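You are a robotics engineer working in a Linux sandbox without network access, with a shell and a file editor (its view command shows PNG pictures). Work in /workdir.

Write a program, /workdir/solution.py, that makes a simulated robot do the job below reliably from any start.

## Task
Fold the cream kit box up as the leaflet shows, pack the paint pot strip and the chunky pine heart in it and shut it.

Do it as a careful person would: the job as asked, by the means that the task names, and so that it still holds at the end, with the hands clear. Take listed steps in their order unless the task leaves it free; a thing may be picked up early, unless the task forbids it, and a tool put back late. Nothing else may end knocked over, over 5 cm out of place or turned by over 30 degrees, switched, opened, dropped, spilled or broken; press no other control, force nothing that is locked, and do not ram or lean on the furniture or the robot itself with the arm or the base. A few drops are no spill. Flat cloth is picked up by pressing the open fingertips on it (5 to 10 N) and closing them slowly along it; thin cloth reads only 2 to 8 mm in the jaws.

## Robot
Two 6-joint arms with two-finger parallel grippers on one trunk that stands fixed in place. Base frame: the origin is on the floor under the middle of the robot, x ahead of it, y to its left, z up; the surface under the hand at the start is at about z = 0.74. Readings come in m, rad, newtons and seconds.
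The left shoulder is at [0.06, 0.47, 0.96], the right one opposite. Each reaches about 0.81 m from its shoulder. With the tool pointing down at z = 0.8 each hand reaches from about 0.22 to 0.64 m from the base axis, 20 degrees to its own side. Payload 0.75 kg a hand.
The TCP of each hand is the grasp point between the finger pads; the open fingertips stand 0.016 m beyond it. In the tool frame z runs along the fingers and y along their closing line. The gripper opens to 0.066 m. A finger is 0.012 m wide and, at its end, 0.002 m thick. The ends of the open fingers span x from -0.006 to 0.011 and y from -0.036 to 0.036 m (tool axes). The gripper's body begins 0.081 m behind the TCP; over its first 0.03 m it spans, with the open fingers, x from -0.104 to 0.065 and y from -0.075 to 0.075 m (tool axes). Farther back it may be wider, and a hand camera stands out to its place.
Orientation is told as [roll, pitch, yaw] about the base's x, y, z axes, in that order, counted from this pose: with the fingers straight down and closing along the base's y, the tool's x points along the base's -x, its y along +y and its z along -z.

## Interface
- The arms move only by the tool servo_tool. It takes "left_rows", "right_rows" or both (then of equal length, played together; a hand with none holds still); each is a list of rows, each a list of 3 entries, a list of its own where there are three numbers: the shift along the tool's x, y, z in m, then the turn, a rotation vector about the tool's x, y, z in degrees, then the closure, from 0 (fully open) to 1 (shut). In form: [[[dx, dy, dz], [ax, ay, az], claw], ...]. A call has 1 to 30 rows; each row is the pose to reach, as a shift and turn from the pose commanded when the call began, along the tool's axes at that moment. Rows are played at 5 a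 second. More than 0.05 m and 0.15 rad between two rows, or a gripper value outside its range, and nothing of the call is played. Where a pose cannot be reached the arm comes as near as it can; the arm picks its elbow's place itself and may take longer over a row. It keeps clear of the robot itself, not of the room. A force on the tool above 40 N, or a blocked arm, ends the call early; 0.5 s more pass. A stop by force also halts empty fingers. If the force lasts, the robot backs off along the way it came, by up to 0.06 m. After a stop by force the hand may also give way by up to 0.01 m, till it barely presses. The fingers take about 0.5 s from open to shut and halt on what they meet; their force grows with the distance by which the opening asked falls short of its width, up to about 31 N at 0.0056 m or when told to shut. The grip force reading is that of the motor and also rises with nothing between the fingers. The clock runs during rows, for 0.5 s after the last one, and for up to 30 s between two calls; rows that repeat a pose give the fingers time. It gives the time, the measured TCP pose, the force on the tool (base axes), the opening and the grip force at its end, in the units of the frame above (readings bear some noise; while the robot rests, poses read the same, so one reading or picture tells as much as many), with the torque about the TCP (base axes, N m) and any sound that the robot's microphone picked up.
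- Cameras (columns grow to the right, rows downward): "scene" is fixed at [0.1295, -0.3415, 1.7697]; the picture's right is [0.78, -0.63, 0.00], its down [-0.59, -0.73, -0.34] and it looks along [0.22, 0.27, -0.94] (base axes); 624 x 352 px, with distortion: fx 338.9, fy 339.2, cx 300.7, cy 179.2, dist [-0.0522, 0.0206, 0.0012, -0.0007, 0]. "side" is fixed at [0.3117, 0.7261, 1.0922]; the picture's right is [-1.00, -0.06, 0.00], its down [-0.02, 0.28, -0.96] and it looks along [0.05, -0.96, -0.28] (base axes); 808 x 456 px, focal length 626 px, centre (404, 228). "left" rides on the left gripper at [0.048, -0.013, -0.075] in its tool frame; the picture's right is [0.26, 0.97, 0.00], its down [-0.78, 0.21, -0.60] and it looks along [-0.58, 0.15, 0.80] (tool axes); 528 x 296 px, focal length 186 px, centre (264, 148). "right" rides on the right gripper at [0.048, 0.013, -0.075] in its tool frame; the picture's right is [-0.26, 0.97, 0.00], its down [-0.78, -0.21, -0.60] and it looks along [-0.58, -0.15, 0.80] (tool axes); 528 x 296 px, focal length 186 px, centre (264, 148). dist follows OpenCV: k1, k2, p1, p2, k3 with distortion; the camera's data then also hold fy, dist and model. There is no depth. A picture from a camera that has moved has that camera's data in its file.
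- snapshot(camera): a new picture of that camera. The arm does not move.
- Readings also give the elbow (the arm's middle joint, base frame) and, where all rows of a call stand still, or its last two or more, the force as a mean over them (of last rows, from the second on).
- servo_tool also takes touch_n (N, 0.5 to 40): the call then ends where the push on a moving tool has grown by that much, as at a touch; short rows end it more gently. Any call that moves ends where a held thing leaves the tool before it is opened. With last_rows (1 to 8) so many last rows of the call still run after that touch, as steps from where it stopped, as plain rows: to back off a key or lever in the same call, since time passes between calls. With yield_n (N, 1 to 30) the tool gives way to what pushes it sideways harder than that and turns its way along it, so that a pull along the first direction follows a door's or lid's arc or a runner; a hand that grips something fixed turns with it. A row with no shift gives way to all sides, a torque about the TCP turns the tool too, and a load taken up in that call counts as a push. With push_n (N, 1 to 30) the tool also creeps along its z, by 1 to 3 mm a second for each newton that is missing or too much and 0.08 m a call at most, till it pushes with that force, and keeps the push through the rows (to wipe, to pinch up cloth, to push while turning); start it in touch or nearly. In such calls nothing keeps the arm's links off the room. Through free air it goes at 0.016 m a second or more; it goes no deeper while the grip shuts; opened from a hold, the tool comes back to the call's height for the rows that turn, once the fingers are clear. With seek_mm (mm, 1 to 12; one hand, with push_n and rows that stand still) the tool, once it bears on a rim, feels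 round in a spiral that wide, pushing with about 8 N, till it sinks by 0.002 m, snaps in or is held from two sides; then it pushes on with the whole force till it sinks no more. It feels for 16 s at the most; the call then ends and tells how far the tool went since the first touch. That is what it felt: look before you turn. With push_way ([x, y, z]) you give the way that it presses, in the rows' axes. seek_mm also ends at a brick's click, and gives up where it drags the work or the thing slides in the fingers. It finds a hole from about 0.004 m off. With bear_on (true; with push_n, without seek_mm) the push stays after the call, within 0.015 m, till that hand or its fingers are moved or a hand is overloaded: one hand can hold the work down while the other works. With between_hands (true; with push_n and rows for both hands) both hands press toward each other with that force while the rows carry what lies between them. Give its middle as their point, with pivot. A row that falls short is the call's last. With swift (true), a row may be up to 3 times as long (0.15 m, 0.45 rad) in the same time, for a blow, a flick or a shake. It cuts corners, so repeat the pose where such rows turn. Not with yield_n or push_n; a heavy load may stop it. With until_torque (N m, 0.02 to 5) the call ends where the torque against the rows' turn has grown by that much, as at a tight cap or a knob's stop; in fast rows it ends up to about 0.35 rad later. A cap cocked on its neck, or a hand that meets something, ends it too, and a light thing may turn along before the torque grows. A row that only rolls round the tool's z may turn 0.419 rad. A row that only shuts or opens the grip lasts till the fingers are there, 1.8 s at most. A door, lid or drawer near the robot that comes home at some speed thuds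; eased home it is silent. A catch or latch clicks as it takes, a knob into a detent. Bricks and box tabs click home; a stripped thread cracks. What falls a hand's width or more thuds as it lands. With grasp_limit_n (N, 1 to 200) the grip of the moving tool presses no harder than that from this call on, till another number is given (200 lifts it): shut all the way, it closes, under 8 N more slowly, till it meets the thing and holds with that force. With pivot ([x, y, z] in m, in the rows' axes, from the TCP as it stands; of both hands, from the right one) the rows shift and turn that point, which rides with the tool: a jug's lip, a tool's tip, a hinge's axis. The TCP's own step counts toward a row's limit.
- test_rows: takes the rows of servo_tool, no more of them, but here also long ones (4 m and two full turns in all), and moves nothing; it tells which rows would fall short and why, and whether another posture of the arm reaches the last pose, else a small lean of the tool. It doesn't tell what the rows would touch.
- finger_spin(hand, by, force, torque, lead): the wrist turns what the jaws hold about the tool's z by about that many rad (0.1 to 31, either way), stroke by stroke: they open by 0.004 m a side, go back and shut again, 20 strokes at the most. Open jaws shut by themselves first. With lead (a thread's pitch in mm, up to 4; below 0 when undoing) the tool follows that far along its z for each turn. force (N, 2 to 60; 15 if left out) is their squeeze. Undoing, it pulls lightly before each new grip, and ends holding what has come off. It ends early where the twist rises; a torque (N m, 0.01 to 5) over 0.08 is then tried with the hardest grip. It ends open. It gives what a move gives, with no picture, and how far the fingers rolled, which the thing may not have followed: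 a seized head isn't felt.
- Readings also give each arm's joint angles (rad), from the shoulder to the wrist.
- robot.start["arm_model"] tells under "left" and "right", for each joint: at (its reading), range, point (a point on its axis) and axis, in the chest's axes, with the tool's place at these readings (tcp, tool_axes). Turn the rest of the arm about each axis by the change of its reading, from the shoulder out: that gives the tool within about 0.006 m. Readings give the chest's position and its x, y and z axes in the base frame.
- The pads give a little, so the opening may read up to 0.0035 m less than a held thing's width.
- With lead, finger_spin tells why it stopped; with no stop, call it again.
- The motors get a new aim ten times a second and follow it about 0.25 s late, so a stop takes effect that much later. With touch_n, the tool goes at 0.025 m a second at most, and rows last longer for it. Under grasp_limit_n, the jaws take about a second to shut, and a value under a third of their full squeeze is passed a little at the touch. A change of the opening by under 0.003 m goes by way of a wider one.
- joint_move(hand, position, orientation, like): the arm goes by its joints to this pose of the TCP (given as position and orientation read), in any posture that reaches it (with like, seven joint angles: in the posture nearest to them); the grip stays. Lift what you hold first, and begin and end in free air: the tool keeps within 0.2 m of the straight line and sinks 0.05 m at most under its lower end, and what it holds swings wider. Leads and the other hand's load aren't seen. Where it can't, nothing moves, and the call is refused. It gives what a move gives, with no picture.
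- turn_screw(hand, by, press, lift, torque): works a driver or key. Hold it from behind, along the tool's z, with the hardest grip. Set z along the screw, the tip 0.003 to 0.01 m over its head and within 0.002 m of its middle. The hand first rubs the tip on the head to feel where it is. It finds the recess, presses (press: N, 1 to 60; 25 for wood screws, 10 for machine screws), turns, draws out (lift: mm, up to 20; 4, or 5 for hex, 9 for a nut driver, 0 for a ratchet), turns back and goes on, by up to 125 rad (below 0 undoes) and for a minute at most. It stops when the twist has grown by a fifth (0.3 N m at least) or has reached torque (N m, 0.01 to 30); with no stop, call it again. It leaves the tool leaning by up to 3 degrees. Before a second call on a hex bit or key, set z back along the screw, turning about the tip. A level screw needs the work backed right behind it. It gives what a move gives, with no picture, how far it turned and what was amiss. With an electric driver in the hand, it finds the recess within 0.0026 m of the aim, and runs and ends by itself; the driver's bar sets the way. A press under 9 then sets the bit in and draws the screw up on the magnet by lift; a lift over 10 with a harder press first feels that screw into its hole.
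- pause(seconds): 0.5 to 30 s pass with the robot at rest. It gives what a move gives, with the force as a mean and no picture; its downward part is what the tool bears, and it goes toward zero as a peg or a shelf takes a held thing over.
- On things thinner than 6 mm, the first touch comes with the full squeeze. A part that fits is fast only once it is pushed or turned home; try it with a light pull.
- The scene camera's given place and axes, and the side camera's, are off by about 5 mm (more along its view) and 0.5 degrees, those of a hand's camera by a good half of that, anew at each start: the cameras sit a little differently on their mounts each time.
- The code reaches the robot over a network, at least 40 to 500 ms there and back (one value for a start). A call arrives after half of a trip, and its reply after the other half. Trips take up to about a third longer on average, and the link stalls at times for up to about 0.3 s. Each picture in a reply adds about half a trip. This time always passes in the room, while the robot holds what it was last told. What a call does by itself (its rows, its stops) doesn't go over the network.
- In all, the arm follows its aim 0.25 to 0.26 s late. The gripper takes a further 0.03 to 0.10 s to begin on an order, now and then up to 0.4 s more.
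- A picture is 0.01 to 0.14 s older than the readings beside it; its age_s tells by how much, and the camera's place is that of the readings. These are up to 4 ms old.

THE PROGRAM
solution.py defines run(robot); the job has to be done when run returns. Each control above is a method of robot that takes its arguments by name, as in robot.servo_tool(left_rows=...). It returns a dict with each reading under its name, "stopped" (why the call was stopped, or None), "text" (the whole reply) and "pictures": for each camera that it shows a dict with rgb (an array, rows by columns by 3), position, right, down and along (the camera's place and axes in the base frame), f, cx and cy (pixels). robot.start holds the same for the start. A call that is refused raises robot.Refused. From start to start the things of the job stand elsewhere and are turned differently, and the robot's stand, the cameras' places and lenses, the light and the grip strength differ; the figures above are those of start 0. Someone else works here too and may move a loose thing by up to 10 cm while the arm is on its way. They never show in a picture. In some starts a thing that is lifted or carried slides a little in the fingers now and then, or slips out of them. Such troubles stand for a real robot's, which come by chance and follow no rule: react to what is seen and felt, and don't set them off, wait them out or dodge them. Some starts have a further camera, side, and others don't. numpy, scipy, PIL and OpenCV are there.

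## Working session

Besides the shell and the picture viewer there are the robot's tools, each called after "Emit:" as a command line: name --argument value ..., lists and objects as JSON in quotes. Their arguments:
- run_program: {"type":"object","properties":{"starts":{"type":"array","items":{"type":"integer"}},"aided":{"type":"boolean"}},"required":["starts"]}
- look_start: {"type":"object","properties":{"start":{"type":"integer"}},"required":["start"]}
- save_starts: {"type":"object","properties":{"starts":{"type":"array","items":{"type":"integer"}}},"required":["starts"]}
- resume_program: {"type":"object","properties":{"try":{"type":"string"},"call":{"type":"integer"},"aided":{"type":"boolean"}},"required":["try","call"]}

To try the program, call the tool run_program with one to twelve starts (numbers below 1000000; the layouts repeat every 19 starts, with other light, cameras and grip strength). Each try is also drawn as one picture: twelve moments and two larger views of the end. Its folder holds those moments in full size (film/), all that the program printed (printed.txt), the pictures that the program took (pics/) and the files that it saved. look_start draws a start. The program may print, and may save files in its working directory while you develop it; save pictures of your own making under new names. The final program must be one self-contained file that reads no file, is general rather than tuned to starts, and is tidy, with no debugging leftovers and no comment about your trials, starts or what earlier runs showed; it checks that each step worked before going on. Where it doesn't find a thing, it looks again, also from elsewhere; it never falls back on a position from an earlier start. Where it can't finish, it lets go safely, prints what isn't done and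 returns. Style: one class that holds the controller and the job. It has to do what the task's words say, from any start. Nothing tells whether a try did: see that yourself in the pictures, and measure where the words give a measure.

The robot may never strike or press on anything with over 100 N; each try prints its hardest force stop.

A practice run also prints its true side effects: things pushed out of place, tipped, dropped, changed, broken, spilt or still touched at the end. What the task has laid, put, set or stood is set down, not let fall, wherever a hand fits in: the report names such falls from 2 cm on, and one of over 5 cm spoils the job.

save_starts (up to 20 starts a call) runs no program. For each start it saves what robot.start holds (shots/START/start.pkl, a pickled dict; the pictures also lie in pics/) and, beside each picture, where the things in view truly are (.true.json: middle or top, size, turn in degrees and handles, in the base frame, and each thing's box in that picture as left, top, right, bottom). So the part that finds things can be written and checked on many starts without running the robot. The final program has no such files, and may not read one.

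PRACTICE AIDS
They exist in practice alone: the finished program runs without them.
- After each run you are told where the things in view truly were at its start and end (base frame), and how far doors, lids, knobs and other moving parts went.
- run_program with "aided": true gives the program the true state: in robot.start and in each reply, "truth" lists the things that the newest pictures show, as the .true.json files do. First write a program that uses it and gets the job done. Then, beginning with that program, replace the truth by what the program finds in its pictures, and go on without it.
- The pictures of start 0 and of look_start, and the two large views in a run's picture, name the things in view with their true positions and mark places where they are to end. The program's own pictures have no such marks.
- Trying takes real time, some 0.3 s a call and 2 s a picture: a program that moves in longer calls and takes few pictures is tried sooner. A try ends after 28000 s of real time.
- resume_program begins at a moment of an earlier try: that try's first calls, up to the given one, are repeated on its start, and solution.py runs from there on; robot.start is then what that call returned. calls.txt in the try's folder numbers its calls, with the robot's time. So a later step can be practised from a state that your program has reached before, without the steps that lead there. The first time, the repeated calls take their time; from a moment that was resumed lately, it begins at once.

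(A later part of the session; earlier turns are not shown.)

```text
truly, at the start (base frame, m): cream kit box middle [0.461, -0.173, 0.741], turned 147.0 degrees; paint pot strip middle [0.435, 0.224, 0.752], turned -66.0 degrees; cream kit box inside top [0.46, -0.175, 0.742], turned 147.0 degrees; chunky pine heart middle [0.452, 0.081, 0.75], turned -28.0 degrees; cream kit box back wall middle [0.403, -0.263, 0.741], turned to -0.0 degrees (shut 90.0, open 0.0); cream kit box left back ear middle [0.49, -0.318, 0.741], turned to 0.0 degrees (shut 90.0, open 0.0); cream kit box lid middle [0.348, -0.35, 0.741], turned to 0.0 degrees (shut 90.0, open 0.0); cream kit box left lid wing middle [0.424, -0.403, 0.741], turned to 0.0 degrees (shut 90.0, open 0.0); cream kit box left side middle [0.547, -0.229, 0.741], turned to -0.0 degrees (shut 90.0, open 0.0); cream kit box right back ear middle [0.318, -0.207, 0.741], turned to 0.0 degrees (shut 90.0, open 0.0); cream kit box right front ear middle [0.433, -0.028, 0.741], turned to -0.0 degrees (shut 90.0, open 0.0); cream kit box right lid wing middle [0.268, -0.302, 0.741], turned to 0.0 degrees (shut 90.0, open 0.0); cream kit box right side middle [0.375, -0.118, 0.741], turned to -0.0 degrees (shut 90.0, open 0.0); cream kit box lid flap middle [0.295, -0.432, 0.741], turned to 0.0 degrees (shut 90.0, open 0.0); cream kit box front wall middle [0.519, -0.083, 0.741], turned to -0.0 degrees (shut 90.0, open 0.0); cream kit box left front ear middle [0.605, -0.139, 0.741], turned to -0.0 degrees (shut 90.0, open 0.0)
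truly, at the end (base frame, m): cream kit box middle [0.346, -0.021, 0.741], turned 179.0 degrees; paint pot strip middle [0.343, -0.051, 0.754], turned 178.0 degrees; cream kit box inside top [0.346, -0.023, 0.742], turned 179.0 degrees; chunky pine heart middle [0.337, -0.001, 0.752], turned -136.0 degrees; cream kit box back wall middle [0.345, -0.103, 0.768], turned to 87.7 degrees (shut 90.0, open 0.0); cream kit box right back ear middle [0.298, -0.098, 0.767], turned to 89.5 degrees (shut 90.0, open 0.0); cream kit box left back ear middle [0.392, -0.1, 0.768], turned to 89.5 degrees (shut 90.0, open 0.0); cream kit box wall top middle [0.348, 0.057, 0.794], turned to 93.3 degrees (shut 90.0, open 0.0); cream kit box right front ear middle [0.302, 0.058, 0.767], turned to 89.6 degrees (shut 90.0, open 0.0); cream kit box front wall middle [0.348, 0.06, 0.768], turned to 89.5 degrees (shut 90.0, open 0.0); cream kit box inner wall middle [0.348, 0.053, 0.767], turned to 85.9 degrees (shut 90.0, open 0.0); cream kit box lid flap middle [0.348, 0.049, 0.768], turned to 86.1 degrees (shut 90.0, open 0.0); cream kit box left front ear middle [0.395, 0.056, 0.768], turned to 89.6 degrees (shut 90.0, open 0.0); cream kit box lid middle [0.346, -0.028, 0.792], turned to 93.7 degrees (shut 90.0, open 0.0); blue sock middle [0.649, 0.39, 0.744], its own corners (two of the hem, then the upper outer ends) [[0.508, 0.427, 0.745], [0.641, 0.324, 0.745], [0.801, 0.397, 0.746], [0.774, 0.447, 0.747]], the middle of its top edge [0.621, 0.395, 0.741], 100% lying open; cream kit box right lid wing middle [0.274, -0.023, 0.771], turned to 89.9 degrees (shut 90.0, open 0.0)
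truly, parts that move: cream kit box back wall turns from 90 (shut) to 0 (open) degrees: -0 at the start, -3.2 to 87.8 on the way, 87.7 at the end; cream kit box left back ear turns from 90 (shut) to 0 (open) degrees: 0 at the start, -18.2 to 162.5 on the way, 89.5 at the end; cream kit box lid turns from 90 (shut) to 0 (open) degrees: 0 at the start, -0.8 to 104.6 on the way, 93.7 at the end; cream kit box left lid wing turns from 90 (shut) to 0 (open) degrees: 0 at the start, 0 to 155.8 on the way, 89.2 at the end; cream kit box left side turns from 90 (shut) to 0 (open) degrees: -0 at the start, -0 to 144.2 on the way, 89.6 at the end; cream kit box right back ear turns from 90 (shut) to 0 (open) degrees: 0 at the start, -49.9 to 161.1 on the way, 89.5 at the end; cream kit box right front ear turns from 90 (shut) to 0 (open) degrees: -0 at the start, -50 to 162.8 on the way, 89.6 at the end; cream kit box right lid wing turns from 90 (shut) to 0 (open) degrees: 0 at the start, -0.9 to 155 on the way, 89.9 at the end

start 211: the program ran to its end; ended at 1206 s after 605 calls; force stops 0; side effects: none; picture: runs/103_start211/film.png
truly, at the start (base frame, m): cream kit box middle [0.345, -0.096, 0.741], turned 169.0 degrees; paint pot strip middle [0.331, 0.303, 0.752], turned -65.0 degrees; cream kit box inside top [0.345, -0.098, 0.742], turned 169.0 degrees; chunky pine heart middle [0.503, 0.197, 0.75], turned -62.0 degrees; cream kit box right side middle [0.244, -0.076, 0.741], turned to -0.0 degrees (shut 90.0, open 0.0); cream kit box front wall middle [0.366, 0.009, 0.741], turned to -0.0 degrees (shut 90.0, open 0.0); cream kit box left side middle [0.446, -0.116, 0.741], turned to -0.0 degrees (shut 90.0, open 0.0); cream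 kit box back wall middle [0.324, -0.201, 0.741], turned to -0.0 degrees (shut 90.0, open 0.0); cream kit box wall top middle [0.372, 0.037, 0.741], turned to -0.0 degrees (shut 90.0, open 0.0); cream kit box right front ear middle [0.265, 0.028, 0.741], turned to -0.0 degrees (shut 90.0, open 0.0); cream kit box right back ear middle [0.224, -0.181, 0.741], turned to 0.0 degrees (shut 90.0, open 0.0); cream kit box left front ear middle [0.466, -0.011, 0.741], turned to -0.0 degrees (shut 90.0, open 0.0); cream kit box left back ear middle [0.425, -0.221, 0.741], turned to 0.0 degrees (shut 90.0, open 0.0); cream kit box inner wall middle [0.377, 0.065, 0.741], turned to -0.0 degrees (shut 90.0, open 0.0); cream kit box lid middle [0.305, -0.302, 0.741], turned to 0.0 degrees (shut 90.0, open 0.0); cream kit box right lid wing middle [0.213, -0.287, 0.741], turned to 0.0 degrees (shut 90.0, open 0.0)
truly, at the end (base frame, m): cream kit box middle [0.346, -0.021, 0.741], turned 178.0 degrees; paint pot strip middle [0.34, -0.052, 0.754], turned 179.0 degrees; cream kit box inside top [0.346, -0.022, 0.742], turned 178.0 degrees; chunky pine heart middle [0.339, 0.008, 0.752], turned -47.0 degrees; cream kit box back wall middle [0.343, -0.103, 0.768], turned to 87.8 degrees (shut 90.0, open 0.0); cream kit box right back ear middle [0.295, -0.097, 0.768], turned to 89.5 degrees (shut 90.0, open 0.0); cream kit box left back ear middle [0.39, -0.101, 0.767], turned to 89.5 degrees (shut 90.0, open 0.0); blue sock middle [0.599, 0.445, 0.744], its own corners (two of the hem, then the upper outer ends) [[0.458, 0.482, 0.745], [0.591, 0.379, 0.745], [0.751, 0.452, 0.746], [0.724, 0.502, 0.747]], the middle of its top edge [0.571, 0.45, 0.741], 100% lying open; tea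 towel middle [0.607, -0.5, 0.761], its own corners [[0.72, -0.411, 0.754], [0.717, -0.497, 0.75], [0.511, -0.593, 0.741], [0.638, -0.459, 0.786]], 21% lying open; cream kit box wall top middle [0.35, 0.057, 0.794], turned to 93.4 degrees (shut 90.0, open 0.0); cream kit box right front ear middle [0.302, 0.059, 0.768], turned to 89.6 degrees (shut 90.0, open 0.0); cream kit box front wall middle [0.35, 0.06, 0.768], turned to 89.5 degrees (shut 90.0, open 0.0); blue sock middle [0.599, 0.54, 0.744], its own corners (two of the hem, then the upper outer ends) [[0.458, 0.577, 0.745], [0.591, 0.474, 0.745], [0.751, 0.547, 0.746], [0.724, 0.597, 0.747]], the middle of its top edge [0.571, 0.545, 0.741], 100% lying open; cream kit box inner wall middle [0.349, 0.054, 0.767], turned to 85.8 degrees (shut 90.0, open 0.0); cream kit box lid flap middle [0.349, 0.05, 0.766], turned to 85.3 degrees (shut 90.0, open 0.0); cream kit box left front ear middle [0.396, 0.055, 0.767], turned to 89.6 degrees (shut 90.0, open 0.0)
truly, parts that move: cream kit box right side turns from 90 (shut) to 0 (open) degrees: -0 at the start, -0 to 146.3 on the way, 89.6 at the end; cream kit box front wall turns from 90 (shut) to 0 (open) degrees: -0 at the start, -0.2 to 90.5 on the way, 89.5 at the end; cream kit box left side turns from 90 (shut) to 0 (open) degrees: -0 at the start, -0 to 152.8 on the way, 90.3 at the end; cream kit box back wall turns from 90 (shut) to 0 (open) degrees: -0 at the start, -4.1 to 88.8 on the way, 87.8 at the end; cream kit box wall top turns from 90 (shut) to 0 (open) degrees: -0 at the start, -1 to 95.8 on the way, 93.4 at the end; cream kit box right front ear turns from 90 (shut) to 0 (open) degrees: -0 at the start, -24.3 to 162 on the way, 89.6 at the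 end; cream kit box right back ear turns from 90 (shut) to 0 (open) degrees: 0 at the start, -24.2 to 160.7 on the way, 89.5 at the end; cream kit box left front ear turns from 90 (shut) to 0 (open) degrees: -0 at the start, -47.1 to 160.7 on the way, 89.6 at the end
```

```bash
cd /workdir; for f in runs/103_*; do echo "$f: $(wc -c < $f/printed.txt) $(head -c 200 $f/printed.txt)"; done; ls runs/103_start200 runs/103_start200/film; ls runs/103_start200/pics | tail -4; cat mont.py
```

```text
runs/103_start200: 0 
runs/103_start201: 0 
runs/103_start202: 0 
runs/103_start203: 0 
runs/103_start204: 0 
runs/103_start205: 0 
runs/103_start206: 0 
runs/103_start207: 0 
runs/103_start208: 0 
runs/103_start209: 0 
runs/103_start210: 0 
runs/103_start211: 0 
runs/103_start200:
calls.txt
film
film.png
pics
printed.txt
solution.py

runs/103_start200/film:
00_0s.png
01_50s.png
02_78s.png
03_126s.png
04_206s.png
05_291s.png
06_454s.png
07_595s.png
08_742s.png
09_920s.png
10_1082s.png
11_1252s.png
688_right.json
688_right.png
690_left.json
690_left.png
import cv2, numpy as np, sys
def mont(files, cols, out, scale=1.0, label=True):
    ims=[]
    for f in files:
        im=cv2.imread(f) if isinstance(f,str) else f
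        if im is None: im=np.zeros((100,100,3),np.uint8)
        if scale!=1: im=cv2.resize(im,None,fx=scale,fy=scale,interpolation=cv2.INTER_CUBIC if scale>1 else cv2.INTER_AREA)
        im=im.copy()
        if label and isinstance(f,str): cv2.putText(im,f[-28:],(3,12),cv2.FONT_HERSHEY_SIMPLEX,0.4,(0,255,255),1)
        ims.append(im)
    h=max(i.shape[0] for i in ims); w=max(i.shape[1] for i in ims)
    rows=(len(ims)+cols-1)//cols
    M=np.zeros((rows*h,cols*w,3),np.uint8)
    for k,i in enumerate(ims):
        r,c=divmod(k,cols); M[r*h:r*h+i.shape[0],c*w:c*w+i.shape[1]]=i
    cv2.imwrite(out,M)
if __name__=='__main__':
    mont(sys.argv[4:],int(sys.argv[2]),sys.argv[1],float(sys.argv[3]))
```

View /workdir/runs/103_start203/film.png

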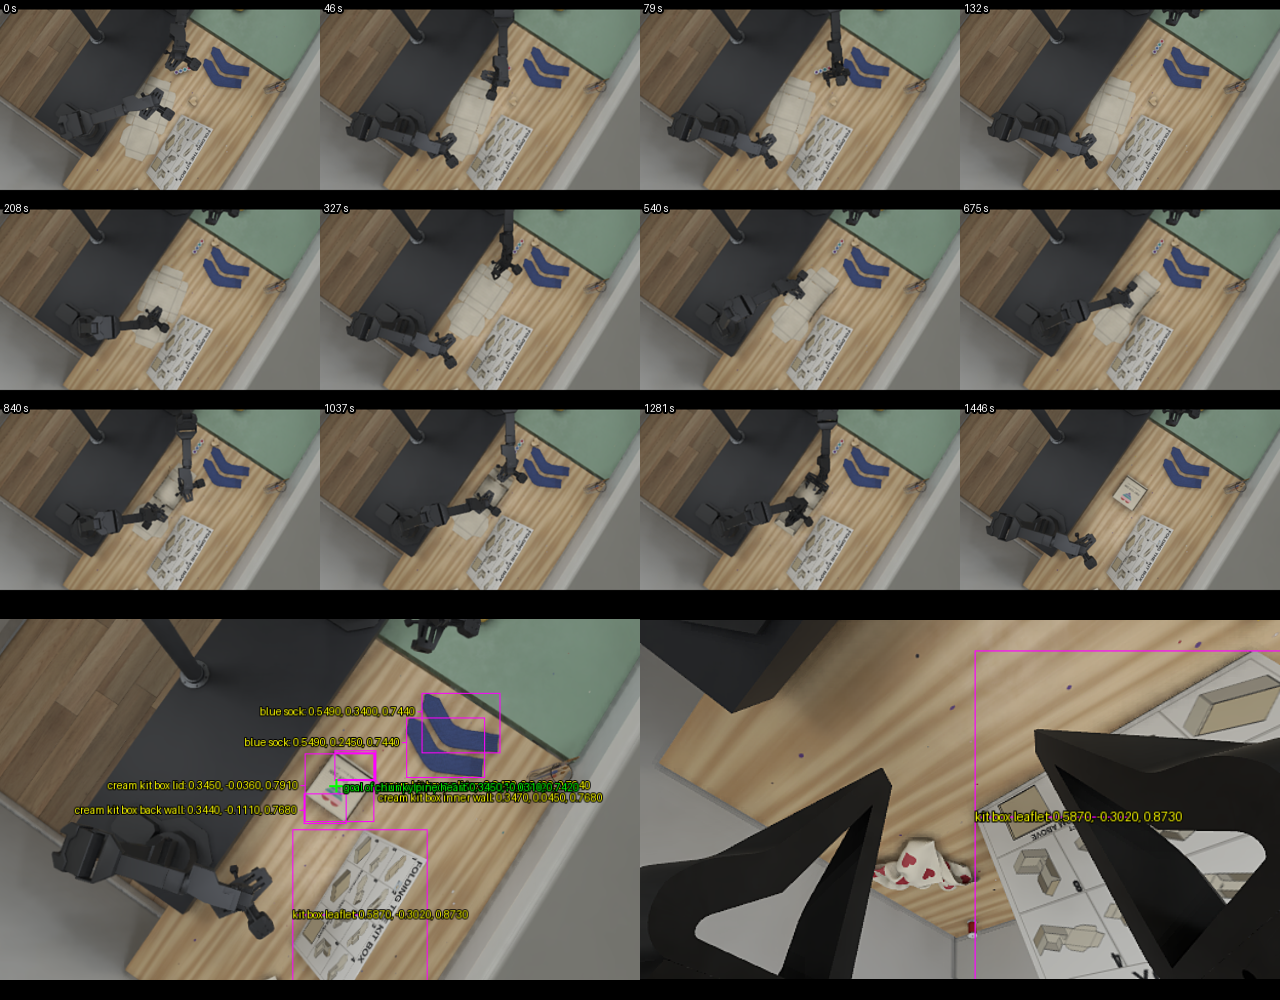

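```bash
cd /workdir && python3 mont.py v/a.png 3 0.8 $(for f in runs/103_*; do ls $f/pics/*_left.png | sort -t/ -k4 -n | tail -1; done)
```

```text
(no output)
```

View /workdir/v/a.png

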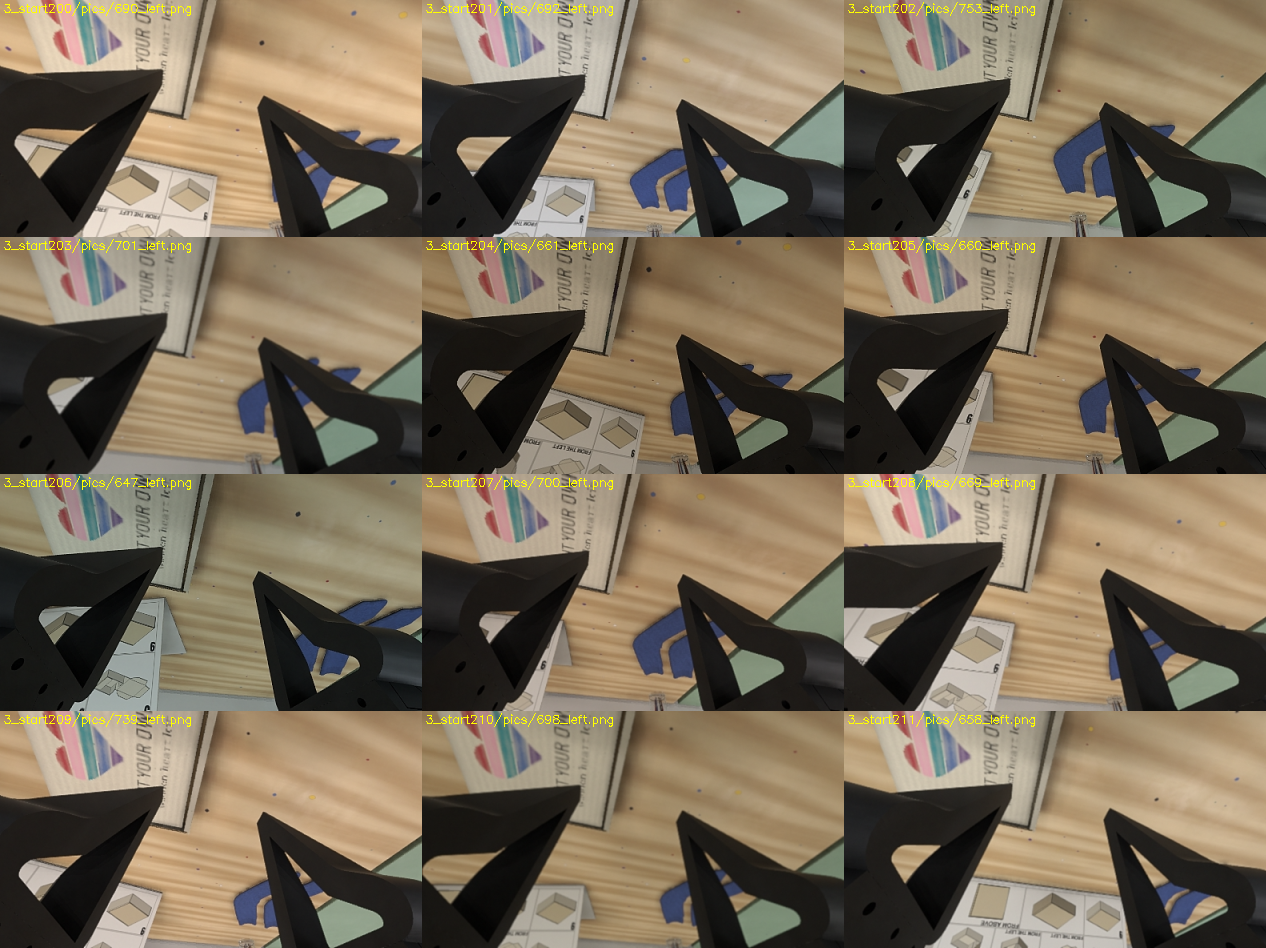

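Emit:
run_program --starts '[212,213,214,215,216,217,218,231,233,235,237,241]'

```text
start 212: the program ran to its end; ended at 1451 s after 747 calls; force stops 0; side effects: none; picture: runs/104_start212/film.png
truly, at the start (base frame, m): cream kit box middle [0.311, -0.225, 0.741], turned 156.0 degrees; paint pot strip middle [0.315, 0.099, 0.752], turned -149.0 degrees; cream kit box inside top [0.31, -0.227, 0.742], turned 156.0 degrees; chunky pine heart middle [0.576, -0.069, 0.75], turned -84.0 degrees; cream kit box left back ear middle [0.361, -0.364, 0.741], turned to 0.0 degrees (shut 90.0, open 0.0); cream kit box left side middle [0.404, -0.267, 0.741], turned to -0.0 degrees (shut 90.0, open 0.0); kit box leaflet middle [0.643, -0.439, 0.873], turned -72.0 degrees; cream kit box left lid wing middle [0.309, -0.458, 0.741], turned to 0.0 degrees (shut 90.0, open 0.0); cream kit box back wall middle [0.267, -0.323, 0.741], turned to -0.0 degrees (shut 90.0, open 0.0); cream kit box left front ear middle [0.448, -0.169, 0.741], turned to -0.0 degrees (shut 90.0, open 0.0); cream kit box inner wall middle [0.377, -0.075, 0.741], turned to -0.0 degrees (shut 90.0, open 0.0); cream kit box lid middle [0.226, -0.417, 0.741], turned to 0.0 degrees (shut 90.0, open 0.0); cream kit box wall top middle [0.366, -0.101, 0.741], turned to -0.0 degrees (shut 90.0, open 0.0); cream kit box right front ear middle [0.26, -0.086, 0.741], turned to -0.0 degrees (shut 90.0, open 0.0); cream kit box front wall middle [0.354, -0.127, 0.741], turned to -0.0 degrees (shut 90.0, open 0.0); cream kit box right back ear middle [0.174, -0.281, 0.741], turned to 0.0 degrees (shut 90.0, open 0.0)
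truly, at the end (base frame, m): cream kit box middle [0.351, -0.02, 0.741], turned 177.0 degrees; paint pot strip middle [0.352, -0.051, 0.754], turned -3.0 degrees; cream kit box inside top [0.351, -0.022, 0.742], turned 177.0 degrees; chunky pine heart middle [0.356, 0.008, 0.752], turned 44.0 degrees; cream kit box back wall middle [0.346, -0.102, 0.768], turned to 87.7 degrees (shut 90.0, open 0.0); kit box leaflet middle [0.644, -0.44, 0.873], turned -73.0 degrees; cream kit box left back ear middle [0.394, -0.101, 0.768], turned to 89.5 degrees (shut 90.0, open 0.0); blue sock middle [0.549, 0.24, 0.744], its own corners (two of the hem, then the upper outer ends) [[0.408, 0.277, 0.745], [0.541, 0.174, 0.745], [0.701, 0.247, 0.746], [0.674, 0.297, 0.747]], the middle of its top edge [0.521, 0.245, 0.741], 100% lying open; cream kit box wall top middle [0.356, 0.057, 0.794], turned to 93.4 degrees (shut 90.0, open 0.0); cream kit box right front ear middle [0.309, 0.06, 0.768], turned to 89.6 degrees (shut 90.0, open 0.0); cream kit box front wall middle [0.356, 0.06, 0.768], turned to 89.5 degrees (shut 90.0, open 0.0); cream kit box inner wall middle [0.355, 0.054, 0.767], turned to 85.8 degrees (shut 90.0, open 0.0); cream kit box lid flap middle [0.355, 0.05, 0.769], turned to 86.3 degrees (shut 90.0, open 0.0); cream kit box left front ear middle [0.403, 0.055, 0.768], turned to 89.6 degrees (shut 90.0, open 0.0); cream kit box lid middle [0.351, -0.027, 0.792], turned to 93.5 degrees (shut 90.0, open 0.0); cream kit box right lid wing middle [0.278, -0.019, 0.772], turned to 89.0 degrees (shut 90.0, open 0.0)
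truly, parts that move: cream kit box left back ear turns from 90 (shut) to 0 (open) degrees: 0 at the start, -35.2 to 164.7 on the way, 89.5 at the end; cream kit box left side turns from 90 (shut) to 0 (open) degrees: -0 at the start, -0 to 150.1 on the way, 89.6 at the end; cream kit box left lid wing turns from 90 (shut) to 0 (open) degrees: 0 at the start, 0 to 156.8 on the way, 90.4 at the end; cream kit box back wall turns from 90 (shut) to 0 (open) degrees: -0 at the start, -2 to 87.7 on the way, 87.7 at the end; cream kit box left front ear turns from 90 (shut) to 0 (open) degrees: -0 at the start, -35.3 to 160.4 on the way, 89.6 at the end; cream kit box inner wall turns from 90 (shut) to 0 (open) degrees: -0 at the start, -0.1 to 145.7 on the way, 85.8 at the end; cream kit box lid turns from 90 (shut) to 0 (open) degrees: 0 at the start, -0.6 to 102.1 on the way, 93.5 at the end; cream kit box wall top turns from 90 (shut) to 0 (open) degrees: -0 at the start, -0.9 to 95.6 on the way, 93.4 at the end

start 213: the program ran to its end; ended at 1329 s after 656 calls; force stops 0; side effects: none; picture: runs/104_start213/film.png
truly, at the start (base frame, m): cream kit box middle [0.368, -0.189, 0.741], turned 159.0 degrees; paint pot strip middle [0.448, 0.078, 0.752], turned -110.0 degrees; cream kit box inside top [0.367, -0.19, 0.742], turned 159.0 degrees; chunky pine heart middle [0.371, 0.137, 0.75], turned -1.0 degrees; cream kit box right front ear middle [0.31, -0.053, 0.741], turned to -0.0 degrees (shut 90.0, open 0.0); cream kit box inner wall middle [0.427, -0.035, 0.741], turned to -0.0 degrees (shut 90.0, open 0.0); cream kit box wall top middle [0.417, -0.062, 0.741], turned to -0.0 degrees (shut 90.0, open 0.0); cream kit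 box front wall middle [0.406, -0.089, 0.741], turned to -0.0 degrees (shut 90.0, open 0.0); cream kit box left back ear middle [0.426, -0.325, 0.741], turned to 0.0 degrees (shut 90.0, open 0.0); cream kit box back wall middle [0.33, -0.289, 0.741], turned to -0.0 degrees (shut 90.0, open 0.0); cream kit box left side middle [0.464, -0.226, 0.741], turned to -0.0 degrees (shut 90.0, open 0.0); cream kit box right side middle [0.272, -0.152, 0.741], turned to -0.0 degrees (shut 90.0, open 0.0); cream kit box left lid wing middle [0.378, -0.421, 0.741], turned to 0.0 degrees (shut 90.0, open 0.0); cream kit box lid middle [0.293, -0.385, 0.741], turned to 0.0 degrees (shut 90.0, open 0.0); cream kit box left front ear middle [0.502, -0.126, 0.741], turned to -0.0 degrees (shut 90.0, open 0.0); cream kit box right back ear middle [0.234, -0.252, 0.741], turned to 0.0 degrees (shut 90.0, open 0.0)
truly, at the end (base frame, m): cream kit box middle [0.34, -0.024, 0.741], turned 178.0 degrees; paint pot strip middle [0.339, -0.055, 0.754], turned -3.0 degrees; cream kit box inside top [0.34, -0.026, 0.742], turned 178.0 degrees; chunky pine heart middle [0.332, -0.002, 0.752], turned -138.0 degrees; cream kit box back wall middle [0.337, -0.106, 0.768], turned to 87.7 degrees (shut 90.0, open 0.0); cream kit box right back ear middle [0.29, -0.101, 0.767], turned to 89.5 degrees (shut 90.0, open 0.0); cream kit box left back ear middle [0.385, -0.104, 0.768], turned to 89.5 degrees (shut 90.0, open 0.0); cream kit box wall top middle [0.342, 0.054, 0.794], turned to 92.5 degrees (shut 90.0, open 0.0); blue sock middle [0.599, 0.34, 0.744], its own corners (two of the hem, then the upper outer ends) [[0.458, 0.377, 0.745], [0.591, 0.274, 0.745], [0.751, 0.347, 0.746], [0.724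, 0.397, 0.747]], the middle of its top edge [0.571, 0.345, 0.741], 100% lying open; cream kit box right front ear middle [0.295, 0.055, 0.767], turned to 89.6 degrees (shut 90.0, open 0.0); cream kit box front wall middle [0.342, 0.056, 0.768], turned to 89.5 degrees (shut 90.0, open 0.0); cream kit box inner wall middle [0.342, 0.05, 0.768], turned to 86.7 degrees (shut 90.0, open 0.0); cream kit box lid middle [0.339, -0.031, 0.792], turned to 93.6 degrees (shut 90.0, open 0.0); cream kit box lid flap middle [0.342, 0.046, 0.768], turned to 86.2 degrees (shut 90.0, open 0.0); cream kit box left front ear middle [0.389, 0.052, 0.768], turned to 89.6 degrees (shut 90.0, open 0.0); blue sock middle [0.599, 0.245, 0.744], its own corners (two of the hem, then the upper outer ends) [[0.458, 0.282, 0.745], [0.591, 0.179, 0.745], [0.751, 0.252, 0.746], [0.724, 0.302, 0.747]], the middle of its top edge [0.571, 0.25, 0.741], 100% lying open
truly, parts that move: cream kit box right front ear turns from 90 (shut) to 0 (open) degrees: -0 at the start, -38.3 to 162.3 on the way, 89.6 at the end; cream kit box inner wall turns from 90 (shut) to 0 (open) degrees: -0 at the start, -0 to 148.5 on the way, 86.7 at the end; cream kit box wall top turns from 90 (shut) to 0 (open) degrees: -0 at the start, -0.5 to 95 on the way, 92.5 at the end; cream kit box front wall turns from 90 (shut) to 0 (open) degrees: -0 at the start, -1.2 to 90.6 on the way, 89.5 at the end; cream kit box left back ear turns from 90 (shut) to 0 (open) degrees: 0 at the start, -26.4 to 163.1 on the way, 89.5 at the end; cream kit box back wall turns from 90 (shut) to 0 (open) degrees: -0 at the start, -4.6 to 87.7 on the way, 87.7 at the end; cream kit box left side turns from 90 (shut) to 0 (open) degrees: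 -0 at the start, -0 to 147.2 on the way, 89.5 at the end; cream kit box right side turns from 90 (shut) to 0 (open) degrees: -0 at the start, -0 to 150.6 on the way, 89.8 at the end

start 214: the program ran to its end; ended at 1335 s after 664 calls; force stops 0; side effects: none; picture: runs/104_start214/film.png
truly, at the start (base frame, m): cream kit box middle [0.429, -0.069, 0.741], turned 171.0 degrees; paint pot strip middle [0.433, 0.204, 0.752], turned -4.0 degrees; cream kit box inside top [0.428, -0.07, 0.742], turned 171.0 degrees; chunky pine heart middle [0.299, 0.145, 0.75], turned -172.0 degrees; cream kit box back wall middle [0.412, -0.175, 0.741], turned to -0.0 degrees (shut 90.0, open 0.0); cream kit box right back ear middle [0.311, -0.158, 0.741], turned to 0.0 degrees (shut 90.0, open 0.0); cream kit box right side middle [0.327, -0.053, 0.741], turned to -0.0 degrees (shut 90.0, open 0.0); cream kit box left back ear middle [0.513, -0.19, 0.741], turned to 0.0 degrees (shut 90.0, open 0.0); cream kit box lid middle [0.396, -0.276, 0.741], turned to 0.0 degrees (shut 90.0, open 0.0); cream kit box left side middle [0.53, -0.085, 0.741], turned to -0.0 degrees (shut 90.0, open 0.0); cream kit box right lid wing middle [0.304, -0.265, 0.741], turned to 0.0 degrees (shut 90.0, open 0.0); cream kit box front wall middle [0.445, 0.037, 0.741], turned to -0.0 degrees (shut 90.0, open 0.0); cream kit box left lid wing middle [0.487, -0.294, 0.741], turned to 0.0 degrees (shut 90.0, open 0.0); cream kit box right front ear middle [0.344, 0.053, 0.741], turned to -0.0 degrees (shut 90.0, open 0.0); cream kit box wall top middle [0.45, 0.066, 0.741], turned to -0.0 degrees (shut 90.0, open 0.0); cream kit box left front ear middle [0.546,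 0.021, 0.741], turned to -0.0 degrees (shut 90.0, open 0.0)
truly, at the end (base frame, m): cream kit box middle [0.343, -0.02, 0.741], turned 178.0 degrees; paint pot strip middle [0.338, -0.048, 0.754], turned -2.0 degrees; cream kit box inside top [0.343, -0.021, 0.742], turned 178.0 degrees; chunky pine heart middle [0.334, 0.01, 0.752], turned -49.0 degrees; cream kit box back wall middle [0.34, -0.101, 0.768], turned to 87.7 degrees (shut 90.0, open 0.0); cream kit box right back ear middle [0.293, -0.096, 0.767], turned to 89.5 degrees (shut 90.0, open 0.0); cream kit box left back ear middle [0.388, -0.099, 0.767], turned to 89.5 degrees (shut 90.0, open 0.0); cream kit box wall top middle [0.345, 0.059, 0.794], turned to 92.3 degrees (shut 90.0, open 0.0); cream kit box right front ear middle [0.299, 0.06, 0.767], turned to 89.6 degrees (shut 90.0, open 0.0); cream kit box front wall middle [0.345, 0.061, 0.768], turned to 89.5 degrees (shut 90.0, open 0.0); cream kit box inner wall middle [0.345, 0.055, 0.768], turned to 86.9 degrees (shut 90.0, open 0.0); cream kit box lid flap middle [0.345, 0.051, 0.767], turned to 85.9 degrees (shut 90.0, open 0.0); cream kit box left front ear middle [0.392, 0.057, 0.768], turned to 89.6 degrees (shut 90.0, open 0.0); cream kit box lid middle [0.343, -0.026, 0.792], turned to 93.9 degrees (shut 90.0, open 0.0); blue sock middle [0.649, 0.39, 0.744], its own corners (two of the hem, then the upper outer ends) [[0.508, 0.427, 0.745], [0.641, 0.324, 0.745], [0.801, 0.397, 0.746], [0.774, 0.447, 0.747]], the middle of its top edge [0.621, 0.395, 0.741], 100% lying open; cream kit box right lid wing middle [0.271, -0.021, 0.771], turned to 89.9 degrees (shut 90.0, open 0.0)
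truly, parts that move: cream kit box back wall turns from 90 (shut) to 0 (open) degrees: -0 at the start, -7.3 to 88.4 on the way, 87.7 at the end; cream kit box right back ear turns from 90 (shut) to 0 (open) degrees: 0 at the start, -44.8 to 161.6 on the way, 89.5 at the end; cream kit box right side turns from 90 (shut) to 0 (open) degrees: -0 at the start, -0 to 152.2 on the way, 90.4 at the end; cream kit box left back ear turns from 90 (shut) to 0 (open) degrees: 0 at the start, -28.6 to 161.5 on the way, 89.5 at the end; cream kit box lid turns from 90 (shut) to 0 (open) degrees: 0 at the start, -0.8 to 105 on the way, 93.9 at the end; cream kit box left side turns from 90 (shut) to 0 (open) degrees: -0 at the start, -0 to 150.7 on the way, 89.7 at the end; cream kit box right lid wing turns from 90 (shut) to 0 (open) degrees: 0 at the start, -0.5 to 155.5 on the way, 89.9 at the end; cream kit box front wall turns from 90 (shut) to 0 (open) degrees: -0 at the start, -0.4 to 90.5 on the way, 89.5 at the end

start 215: the program ran to its end; ended at 1227 s after 688 calls; force stops 0; side effects: none; picture: runs/104_start215/film.png
truly, at the start (base frame, m): cream kit box middle [0.414, -0.297, 0.741], turned 161.0 degrees; paint pot strip middle [0.465, 0.059, 0.752], turned -176.0 degrees; cream kit box inside top [0.414, -0.298, 0.742], turned 161.0 degrees; chunky pine heart middle [0.332, 0.068, 0.75], turned 47.0 degrees; cream kit box back wall middle [0.38, -0.398, 0.741], turned to -0.0 degrees (shut 90.0, open 0.0); cream kit box left back ear middle [0.477, -0.43, 0.741], turned to 0.0 degrees (shut 90.0, open 0.0); cream kit box left side middle [0.511, -0.329, 0.741], turned to -0.0 degrees (shut 90.0, open 0.0); cream kit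 box lid middle [0.347, -0.495, 0.741], turned to 0.0 degrees (shut 90.0, open 0.0); cream kit box left lid wing middle [0.434, -0.528, 0.741], turned to 0.0 degrees (shut 90.0, open 0.0); cream kit box right back ear middle [0.283, -0.365, 0.741], turned to 0.0 degrees (shut 90.0, open 0.0); cream kit box right side middle [0.317, -0.264, 0.741], turned to -0.0 degrees (shut 90.0, open 0.0); cream kit box right lid wing middle [0.258, -0.469, 0.741], turned to 0.0 degrees (shut 90.0, open 0.0); cream kit box front wall middle [0.448, -0.195, 0.741], turned to -0.0 degrees (shut 90.0, open 0.0); cream kit box left front ear middle [0.545, -0.228, 0.741], turned to -0.0 degrees (shut 90.0, open 0.0); cream kit box lid flap middle [0.316, -0.588, 0.741], turned to 0.0 degrees (shut 90.0, open 0.0); cream kit box wall top middle [0.457, -0.167, 0.741], turned to -0.0 degrees (shut 90.0, open 0.0)
truly, at the end (base frame, m): cream kit box middle [0.351, -0.02, 0.741], turned 177.0 degrees; paint pot strip middle [0.351, -0.047, 0.754], turned 176.0 degrees; cream kit box inside top [0.351, -0.021, 0.742], turned 177.0 degrees; chunky pine heart middle [0.342, 0.004, 0.752], turned -137.0 degrees; cream kit box back wall middle [0.348, -0.101, 0.768], turned to 87.7 degrees (shut 90.0, open 0.0); cream kit box right back ear middle [0.301, -0.095, 0.767], turned to 89.5 degrees (shut 90.0, open 0.0); cream kit box left back ear middle [0.396, -0.1, 0.768], turned to 89.5 degrees (shut 90.0, open 0.0); cream kit box wall top middle [0.355, 0.058, 0.794], turned to 92.7 degrees (shut 90.0, open 0.0); blue sock middle [0.599, 0.29, 0.744], its own corners (two of the hem, then the upper outer ends) [[0.458, 0.327, 0.745], [0.591, 0.224, 0.745], [0.751, 0.297, 0.746], [0.724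, 0.347, 0.747]], the middle of its top edge [0.571, 0.295, 0.741], 100% lying open; cream kit box right front ear middle [0.308, 0.06, 0.767], turned to 89.6 degrees (shut 90.0, open 0.0); cream kit box front wall middle [0.355, 0.061, 0.768], turned to 89.5 degrees (shut 90.0, open 0.0); cream kit box inner wall middle [0.355, 0.055, 0.768], turned to 86.5 degrees (shut 90.0, open 0.0); cream kit box lid flap middle [0.355, 0.051, 0.768], turned to 86.3 degrees (shut 90.0, open 0.0); cream kit box left front ear middle [0.402, 0.056, 0.768], turned to 89.6 degrees (shut 90.0, open 0.0); cream kit box lid middle [0.351, -0.026, 0.792], turned to 93.5 degrees (shut 90.0, open 0.0); blue sock middle [0.599, 0.195, 0.744], its own corners (two of the hem, then the upper outer ends) [[0.458, 0.232, 0.745], [0.591, 0.129, 0.745], [0.751, 0.202, 0.746], [0.724, 0.252, 0.747]], the middle of its top edge [0.571, 0.2, 0.741], 100% lying open
truly, parts that move: cream kit box back wall turns from 90 (shut) to 0 (open) degrees: -0 at the start, -6 to 88.4 on the way, 87.7 at the end; cream kit box left back ear turns from 90 (shut) to 0 (open) degrees: 0 at the start, -20.5 to 161.9 on the way, 89.5 at the end; cream kit box left side turns from 90 (shut) to 0 (open) degrees: -0 at the start, -0 to 147.4 on the way, 89.6 at the end; cream kit box lid turns from 90 (shut) to 0 (open) degrees: 0 at the start, -0.6 to 104.2 on the way, 93.5 at the end; cream kit box left lid wing turns from 90 (shut) to 0 (open) degrees: 0 at the start, 0 to 157.6 on the way, 90 at the end; cream kit box right back ear turns from 90 (shut) to 0 (open) degrees: 0 at the start, -45.1 to 161.9 on the way, 89.5 at the end; cream kit box right side turns from 90 (shut) to 0 (open) degrees: -0 at the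 start, -0 to 152.2 on the way, 90.7 at the end; cream kit box right lid wing turns from 90 (shut) to 0 (open) degrees: 0 at the start, 0 to 156.4 on the way, 90.4 at the end

start 216: the program ran to its end; ended at 1293 s after 646 calls; force stops 0; side effects: none; picture: runs/104_start216/film.png
truly, at the start (base frame, m): cream kit box middle [0.417, -0.063, 0.741], turned -165.0 degrees; paint pot strip middle [0.696, 0.164, 0.752], turned -79.0 degrees; cream kit box inside top [0.417, -0.065, 0.742], turned -165.0 degrees; chunky pine heart middle [0.308, 0.175, 0.75], turned -155.0 degrees; cream kit box right back ear middle [0.346, -0.193, 0.741], turned to 0.0 degrees (shut 90.0, open 0.0); cream kit box back wall middle [0.445, -0.166, 0.741], turned to -0.0 degrees (shut 90.0, open 0.0); cream kit box right side middle [0.318, -0.09, 0.741], turned to -0.0 degrees (shut 90.0, open 0.0); cream kit box right lid wing middle [0.383, -0.293, 0.741], turned to 0.0 degrees (shut 90.0, open 0.0); cream kit box lid middle [0.472, -0.265, 0.741], turned to 0.0 degrees (shut 90.0, open 0.0); cream kit box left back ear middle [0.543, -0.139, 0.741], turned to 0.0 degrees (shut 90.0, open 0.0); cream kit box left side middle [0.516, -0.036, 0.741], turned to -0.0 degrees (shut 90.0, open 0.0); cream kit box left lid wing middle [0.562, -0.244, 0.741], turned to 0.0 degrees (shut 90.0, open 0.0); cream kit box right front ear middle [0.29, 0.013, 0.741], turned to -0.0 degrees (shut 90.0, open 0.0); cream kit box front wall middle [0.389, 0.04, 0.741], turned to -0.0 degrees (shut 90.0, open 0.0); cream kit box lid flap middle [0.498, -0.36, 0.741], turned to 0.0 degrees (shut 90.0, open 0.0); cream kit box wall top middle [0.381, 0.068, 0.741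], turned to -0.0 degrees (shut 90.0, open 0.0)
truly, at the end (base frame, m): cream kit box middle [0.348, -0.017, 0.741], turned 178.0 degrees; paint pot strip middle [0.339, -0.044, 0.754], turned -8.0 degrees; cream kit box inside top [0.348, -0.019, 0.742], turned 178.0 degrees; chunky pine heart middle [0.354, 0.008, 0.752], turned 134.0 degrees; cream kit box back wall middle [0.344, -0.099, 0.768], turned to 87.8 degrees (shut 90.0, open 0.0); cream kit box right back ear middle [0.297, -0.093, 0.767], turned to 89.5 degrees (shut 90.0, open 0.0); cream kit box left back ear middle [0.392, -0.097, 0.768], turned to 89.5 degrees (shut 90.0, open 0.0); cream kit box wall top middle [0.351, 0.06, 0.794], turned to 92.9 degrees (shut 90.0, open 0.0); cream kit box right front ear middle [0.305, 0.062, 0.767], turned to 89.6 degrees (shut 90.0, open 0.0); cream kit box front wall middle [0.351, 0.063, 0.768], turned to 89.5 degrees (shut 90.0, open 0.0); cream kit box inner wall middle [0.351, 0.057, 0.768], turned to 86.3 degrees (shut 90.0, open 0.0); cream kit box lid flap middle [0.351, 0.053, 0.766], turned to 85.2 degrees (shut 90.0, open 0.0); cream kit box left front ear middle [0.398, 0.058, 0.768], turned to 89.6 degrees (shut 90.0, open 0.0); cream kit box lid middle [0.347, -0.024, 0.791], turned to 94.6 degrees (shut 90.0, open 0.0); blue sock middle [0.649, 0.39, 0.744], its own corners (two of the hem, then the upper outer ends) [[0.508, 0.427, 0.745], [0.641, 0.324, 0.745], [0.801, 0.397, 0.746], [0.774, 0.447, 0.747]], the middle of its top edge [0.621, 0.395, 0.741], 100% lying open; cream kit box right lid wing middle [0.275, -0.018, 0.77], turned to 90.3 degrees (shut 90.0, open 0.0)
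truly, parts that move: cream kit box right back ear turns from 90 (shut) to 0 (open) degrees: 0 at the start, -48.4 to 162.9 on the way, 89.5 at the end; cream kit box back wall turns from 90 (shut) to 0 (open) degrees: -0 at the start, -6.6 to 87.8 on the way, 87.8 at the end; cream kit box right side turns from 90 (shut) to 0 (open) degrees: -0 at the start, -0 to 153 on the way, 91.1 at the end; cream kit box right lid wing turns from 90 (shut) to 0 (open) degrees: 0 at the start, -0.7 to 155.2 on the way, 90.3 at the end; cream kit box lid turns from 90 (shut) to 0 (open) degrees: 0 at the start, -0.9 to 104.2 on the way, 94.6 at the end; cream kit box left back ear turns from 90 (shut) to 0 (open) degrees: 0 at the start, -16.5 to 162.9 on the way, 89.5 at the end; cream kit box left side turns from 90 (shut) to 0 (open) degrees: -0 at the start, -0 to 145.8 on the way, 89.6 at the end; cream kit box left lid wing turns from 90 (shut) to 0 (open) degrees: 0 at the start, 0 to 156.3 on the way, 89.8 at the end

start 217: the program ran to its end; ended at 1138 s after 644 calls; force stops 0; side effects: none; picture: runs/104_start217/film.png
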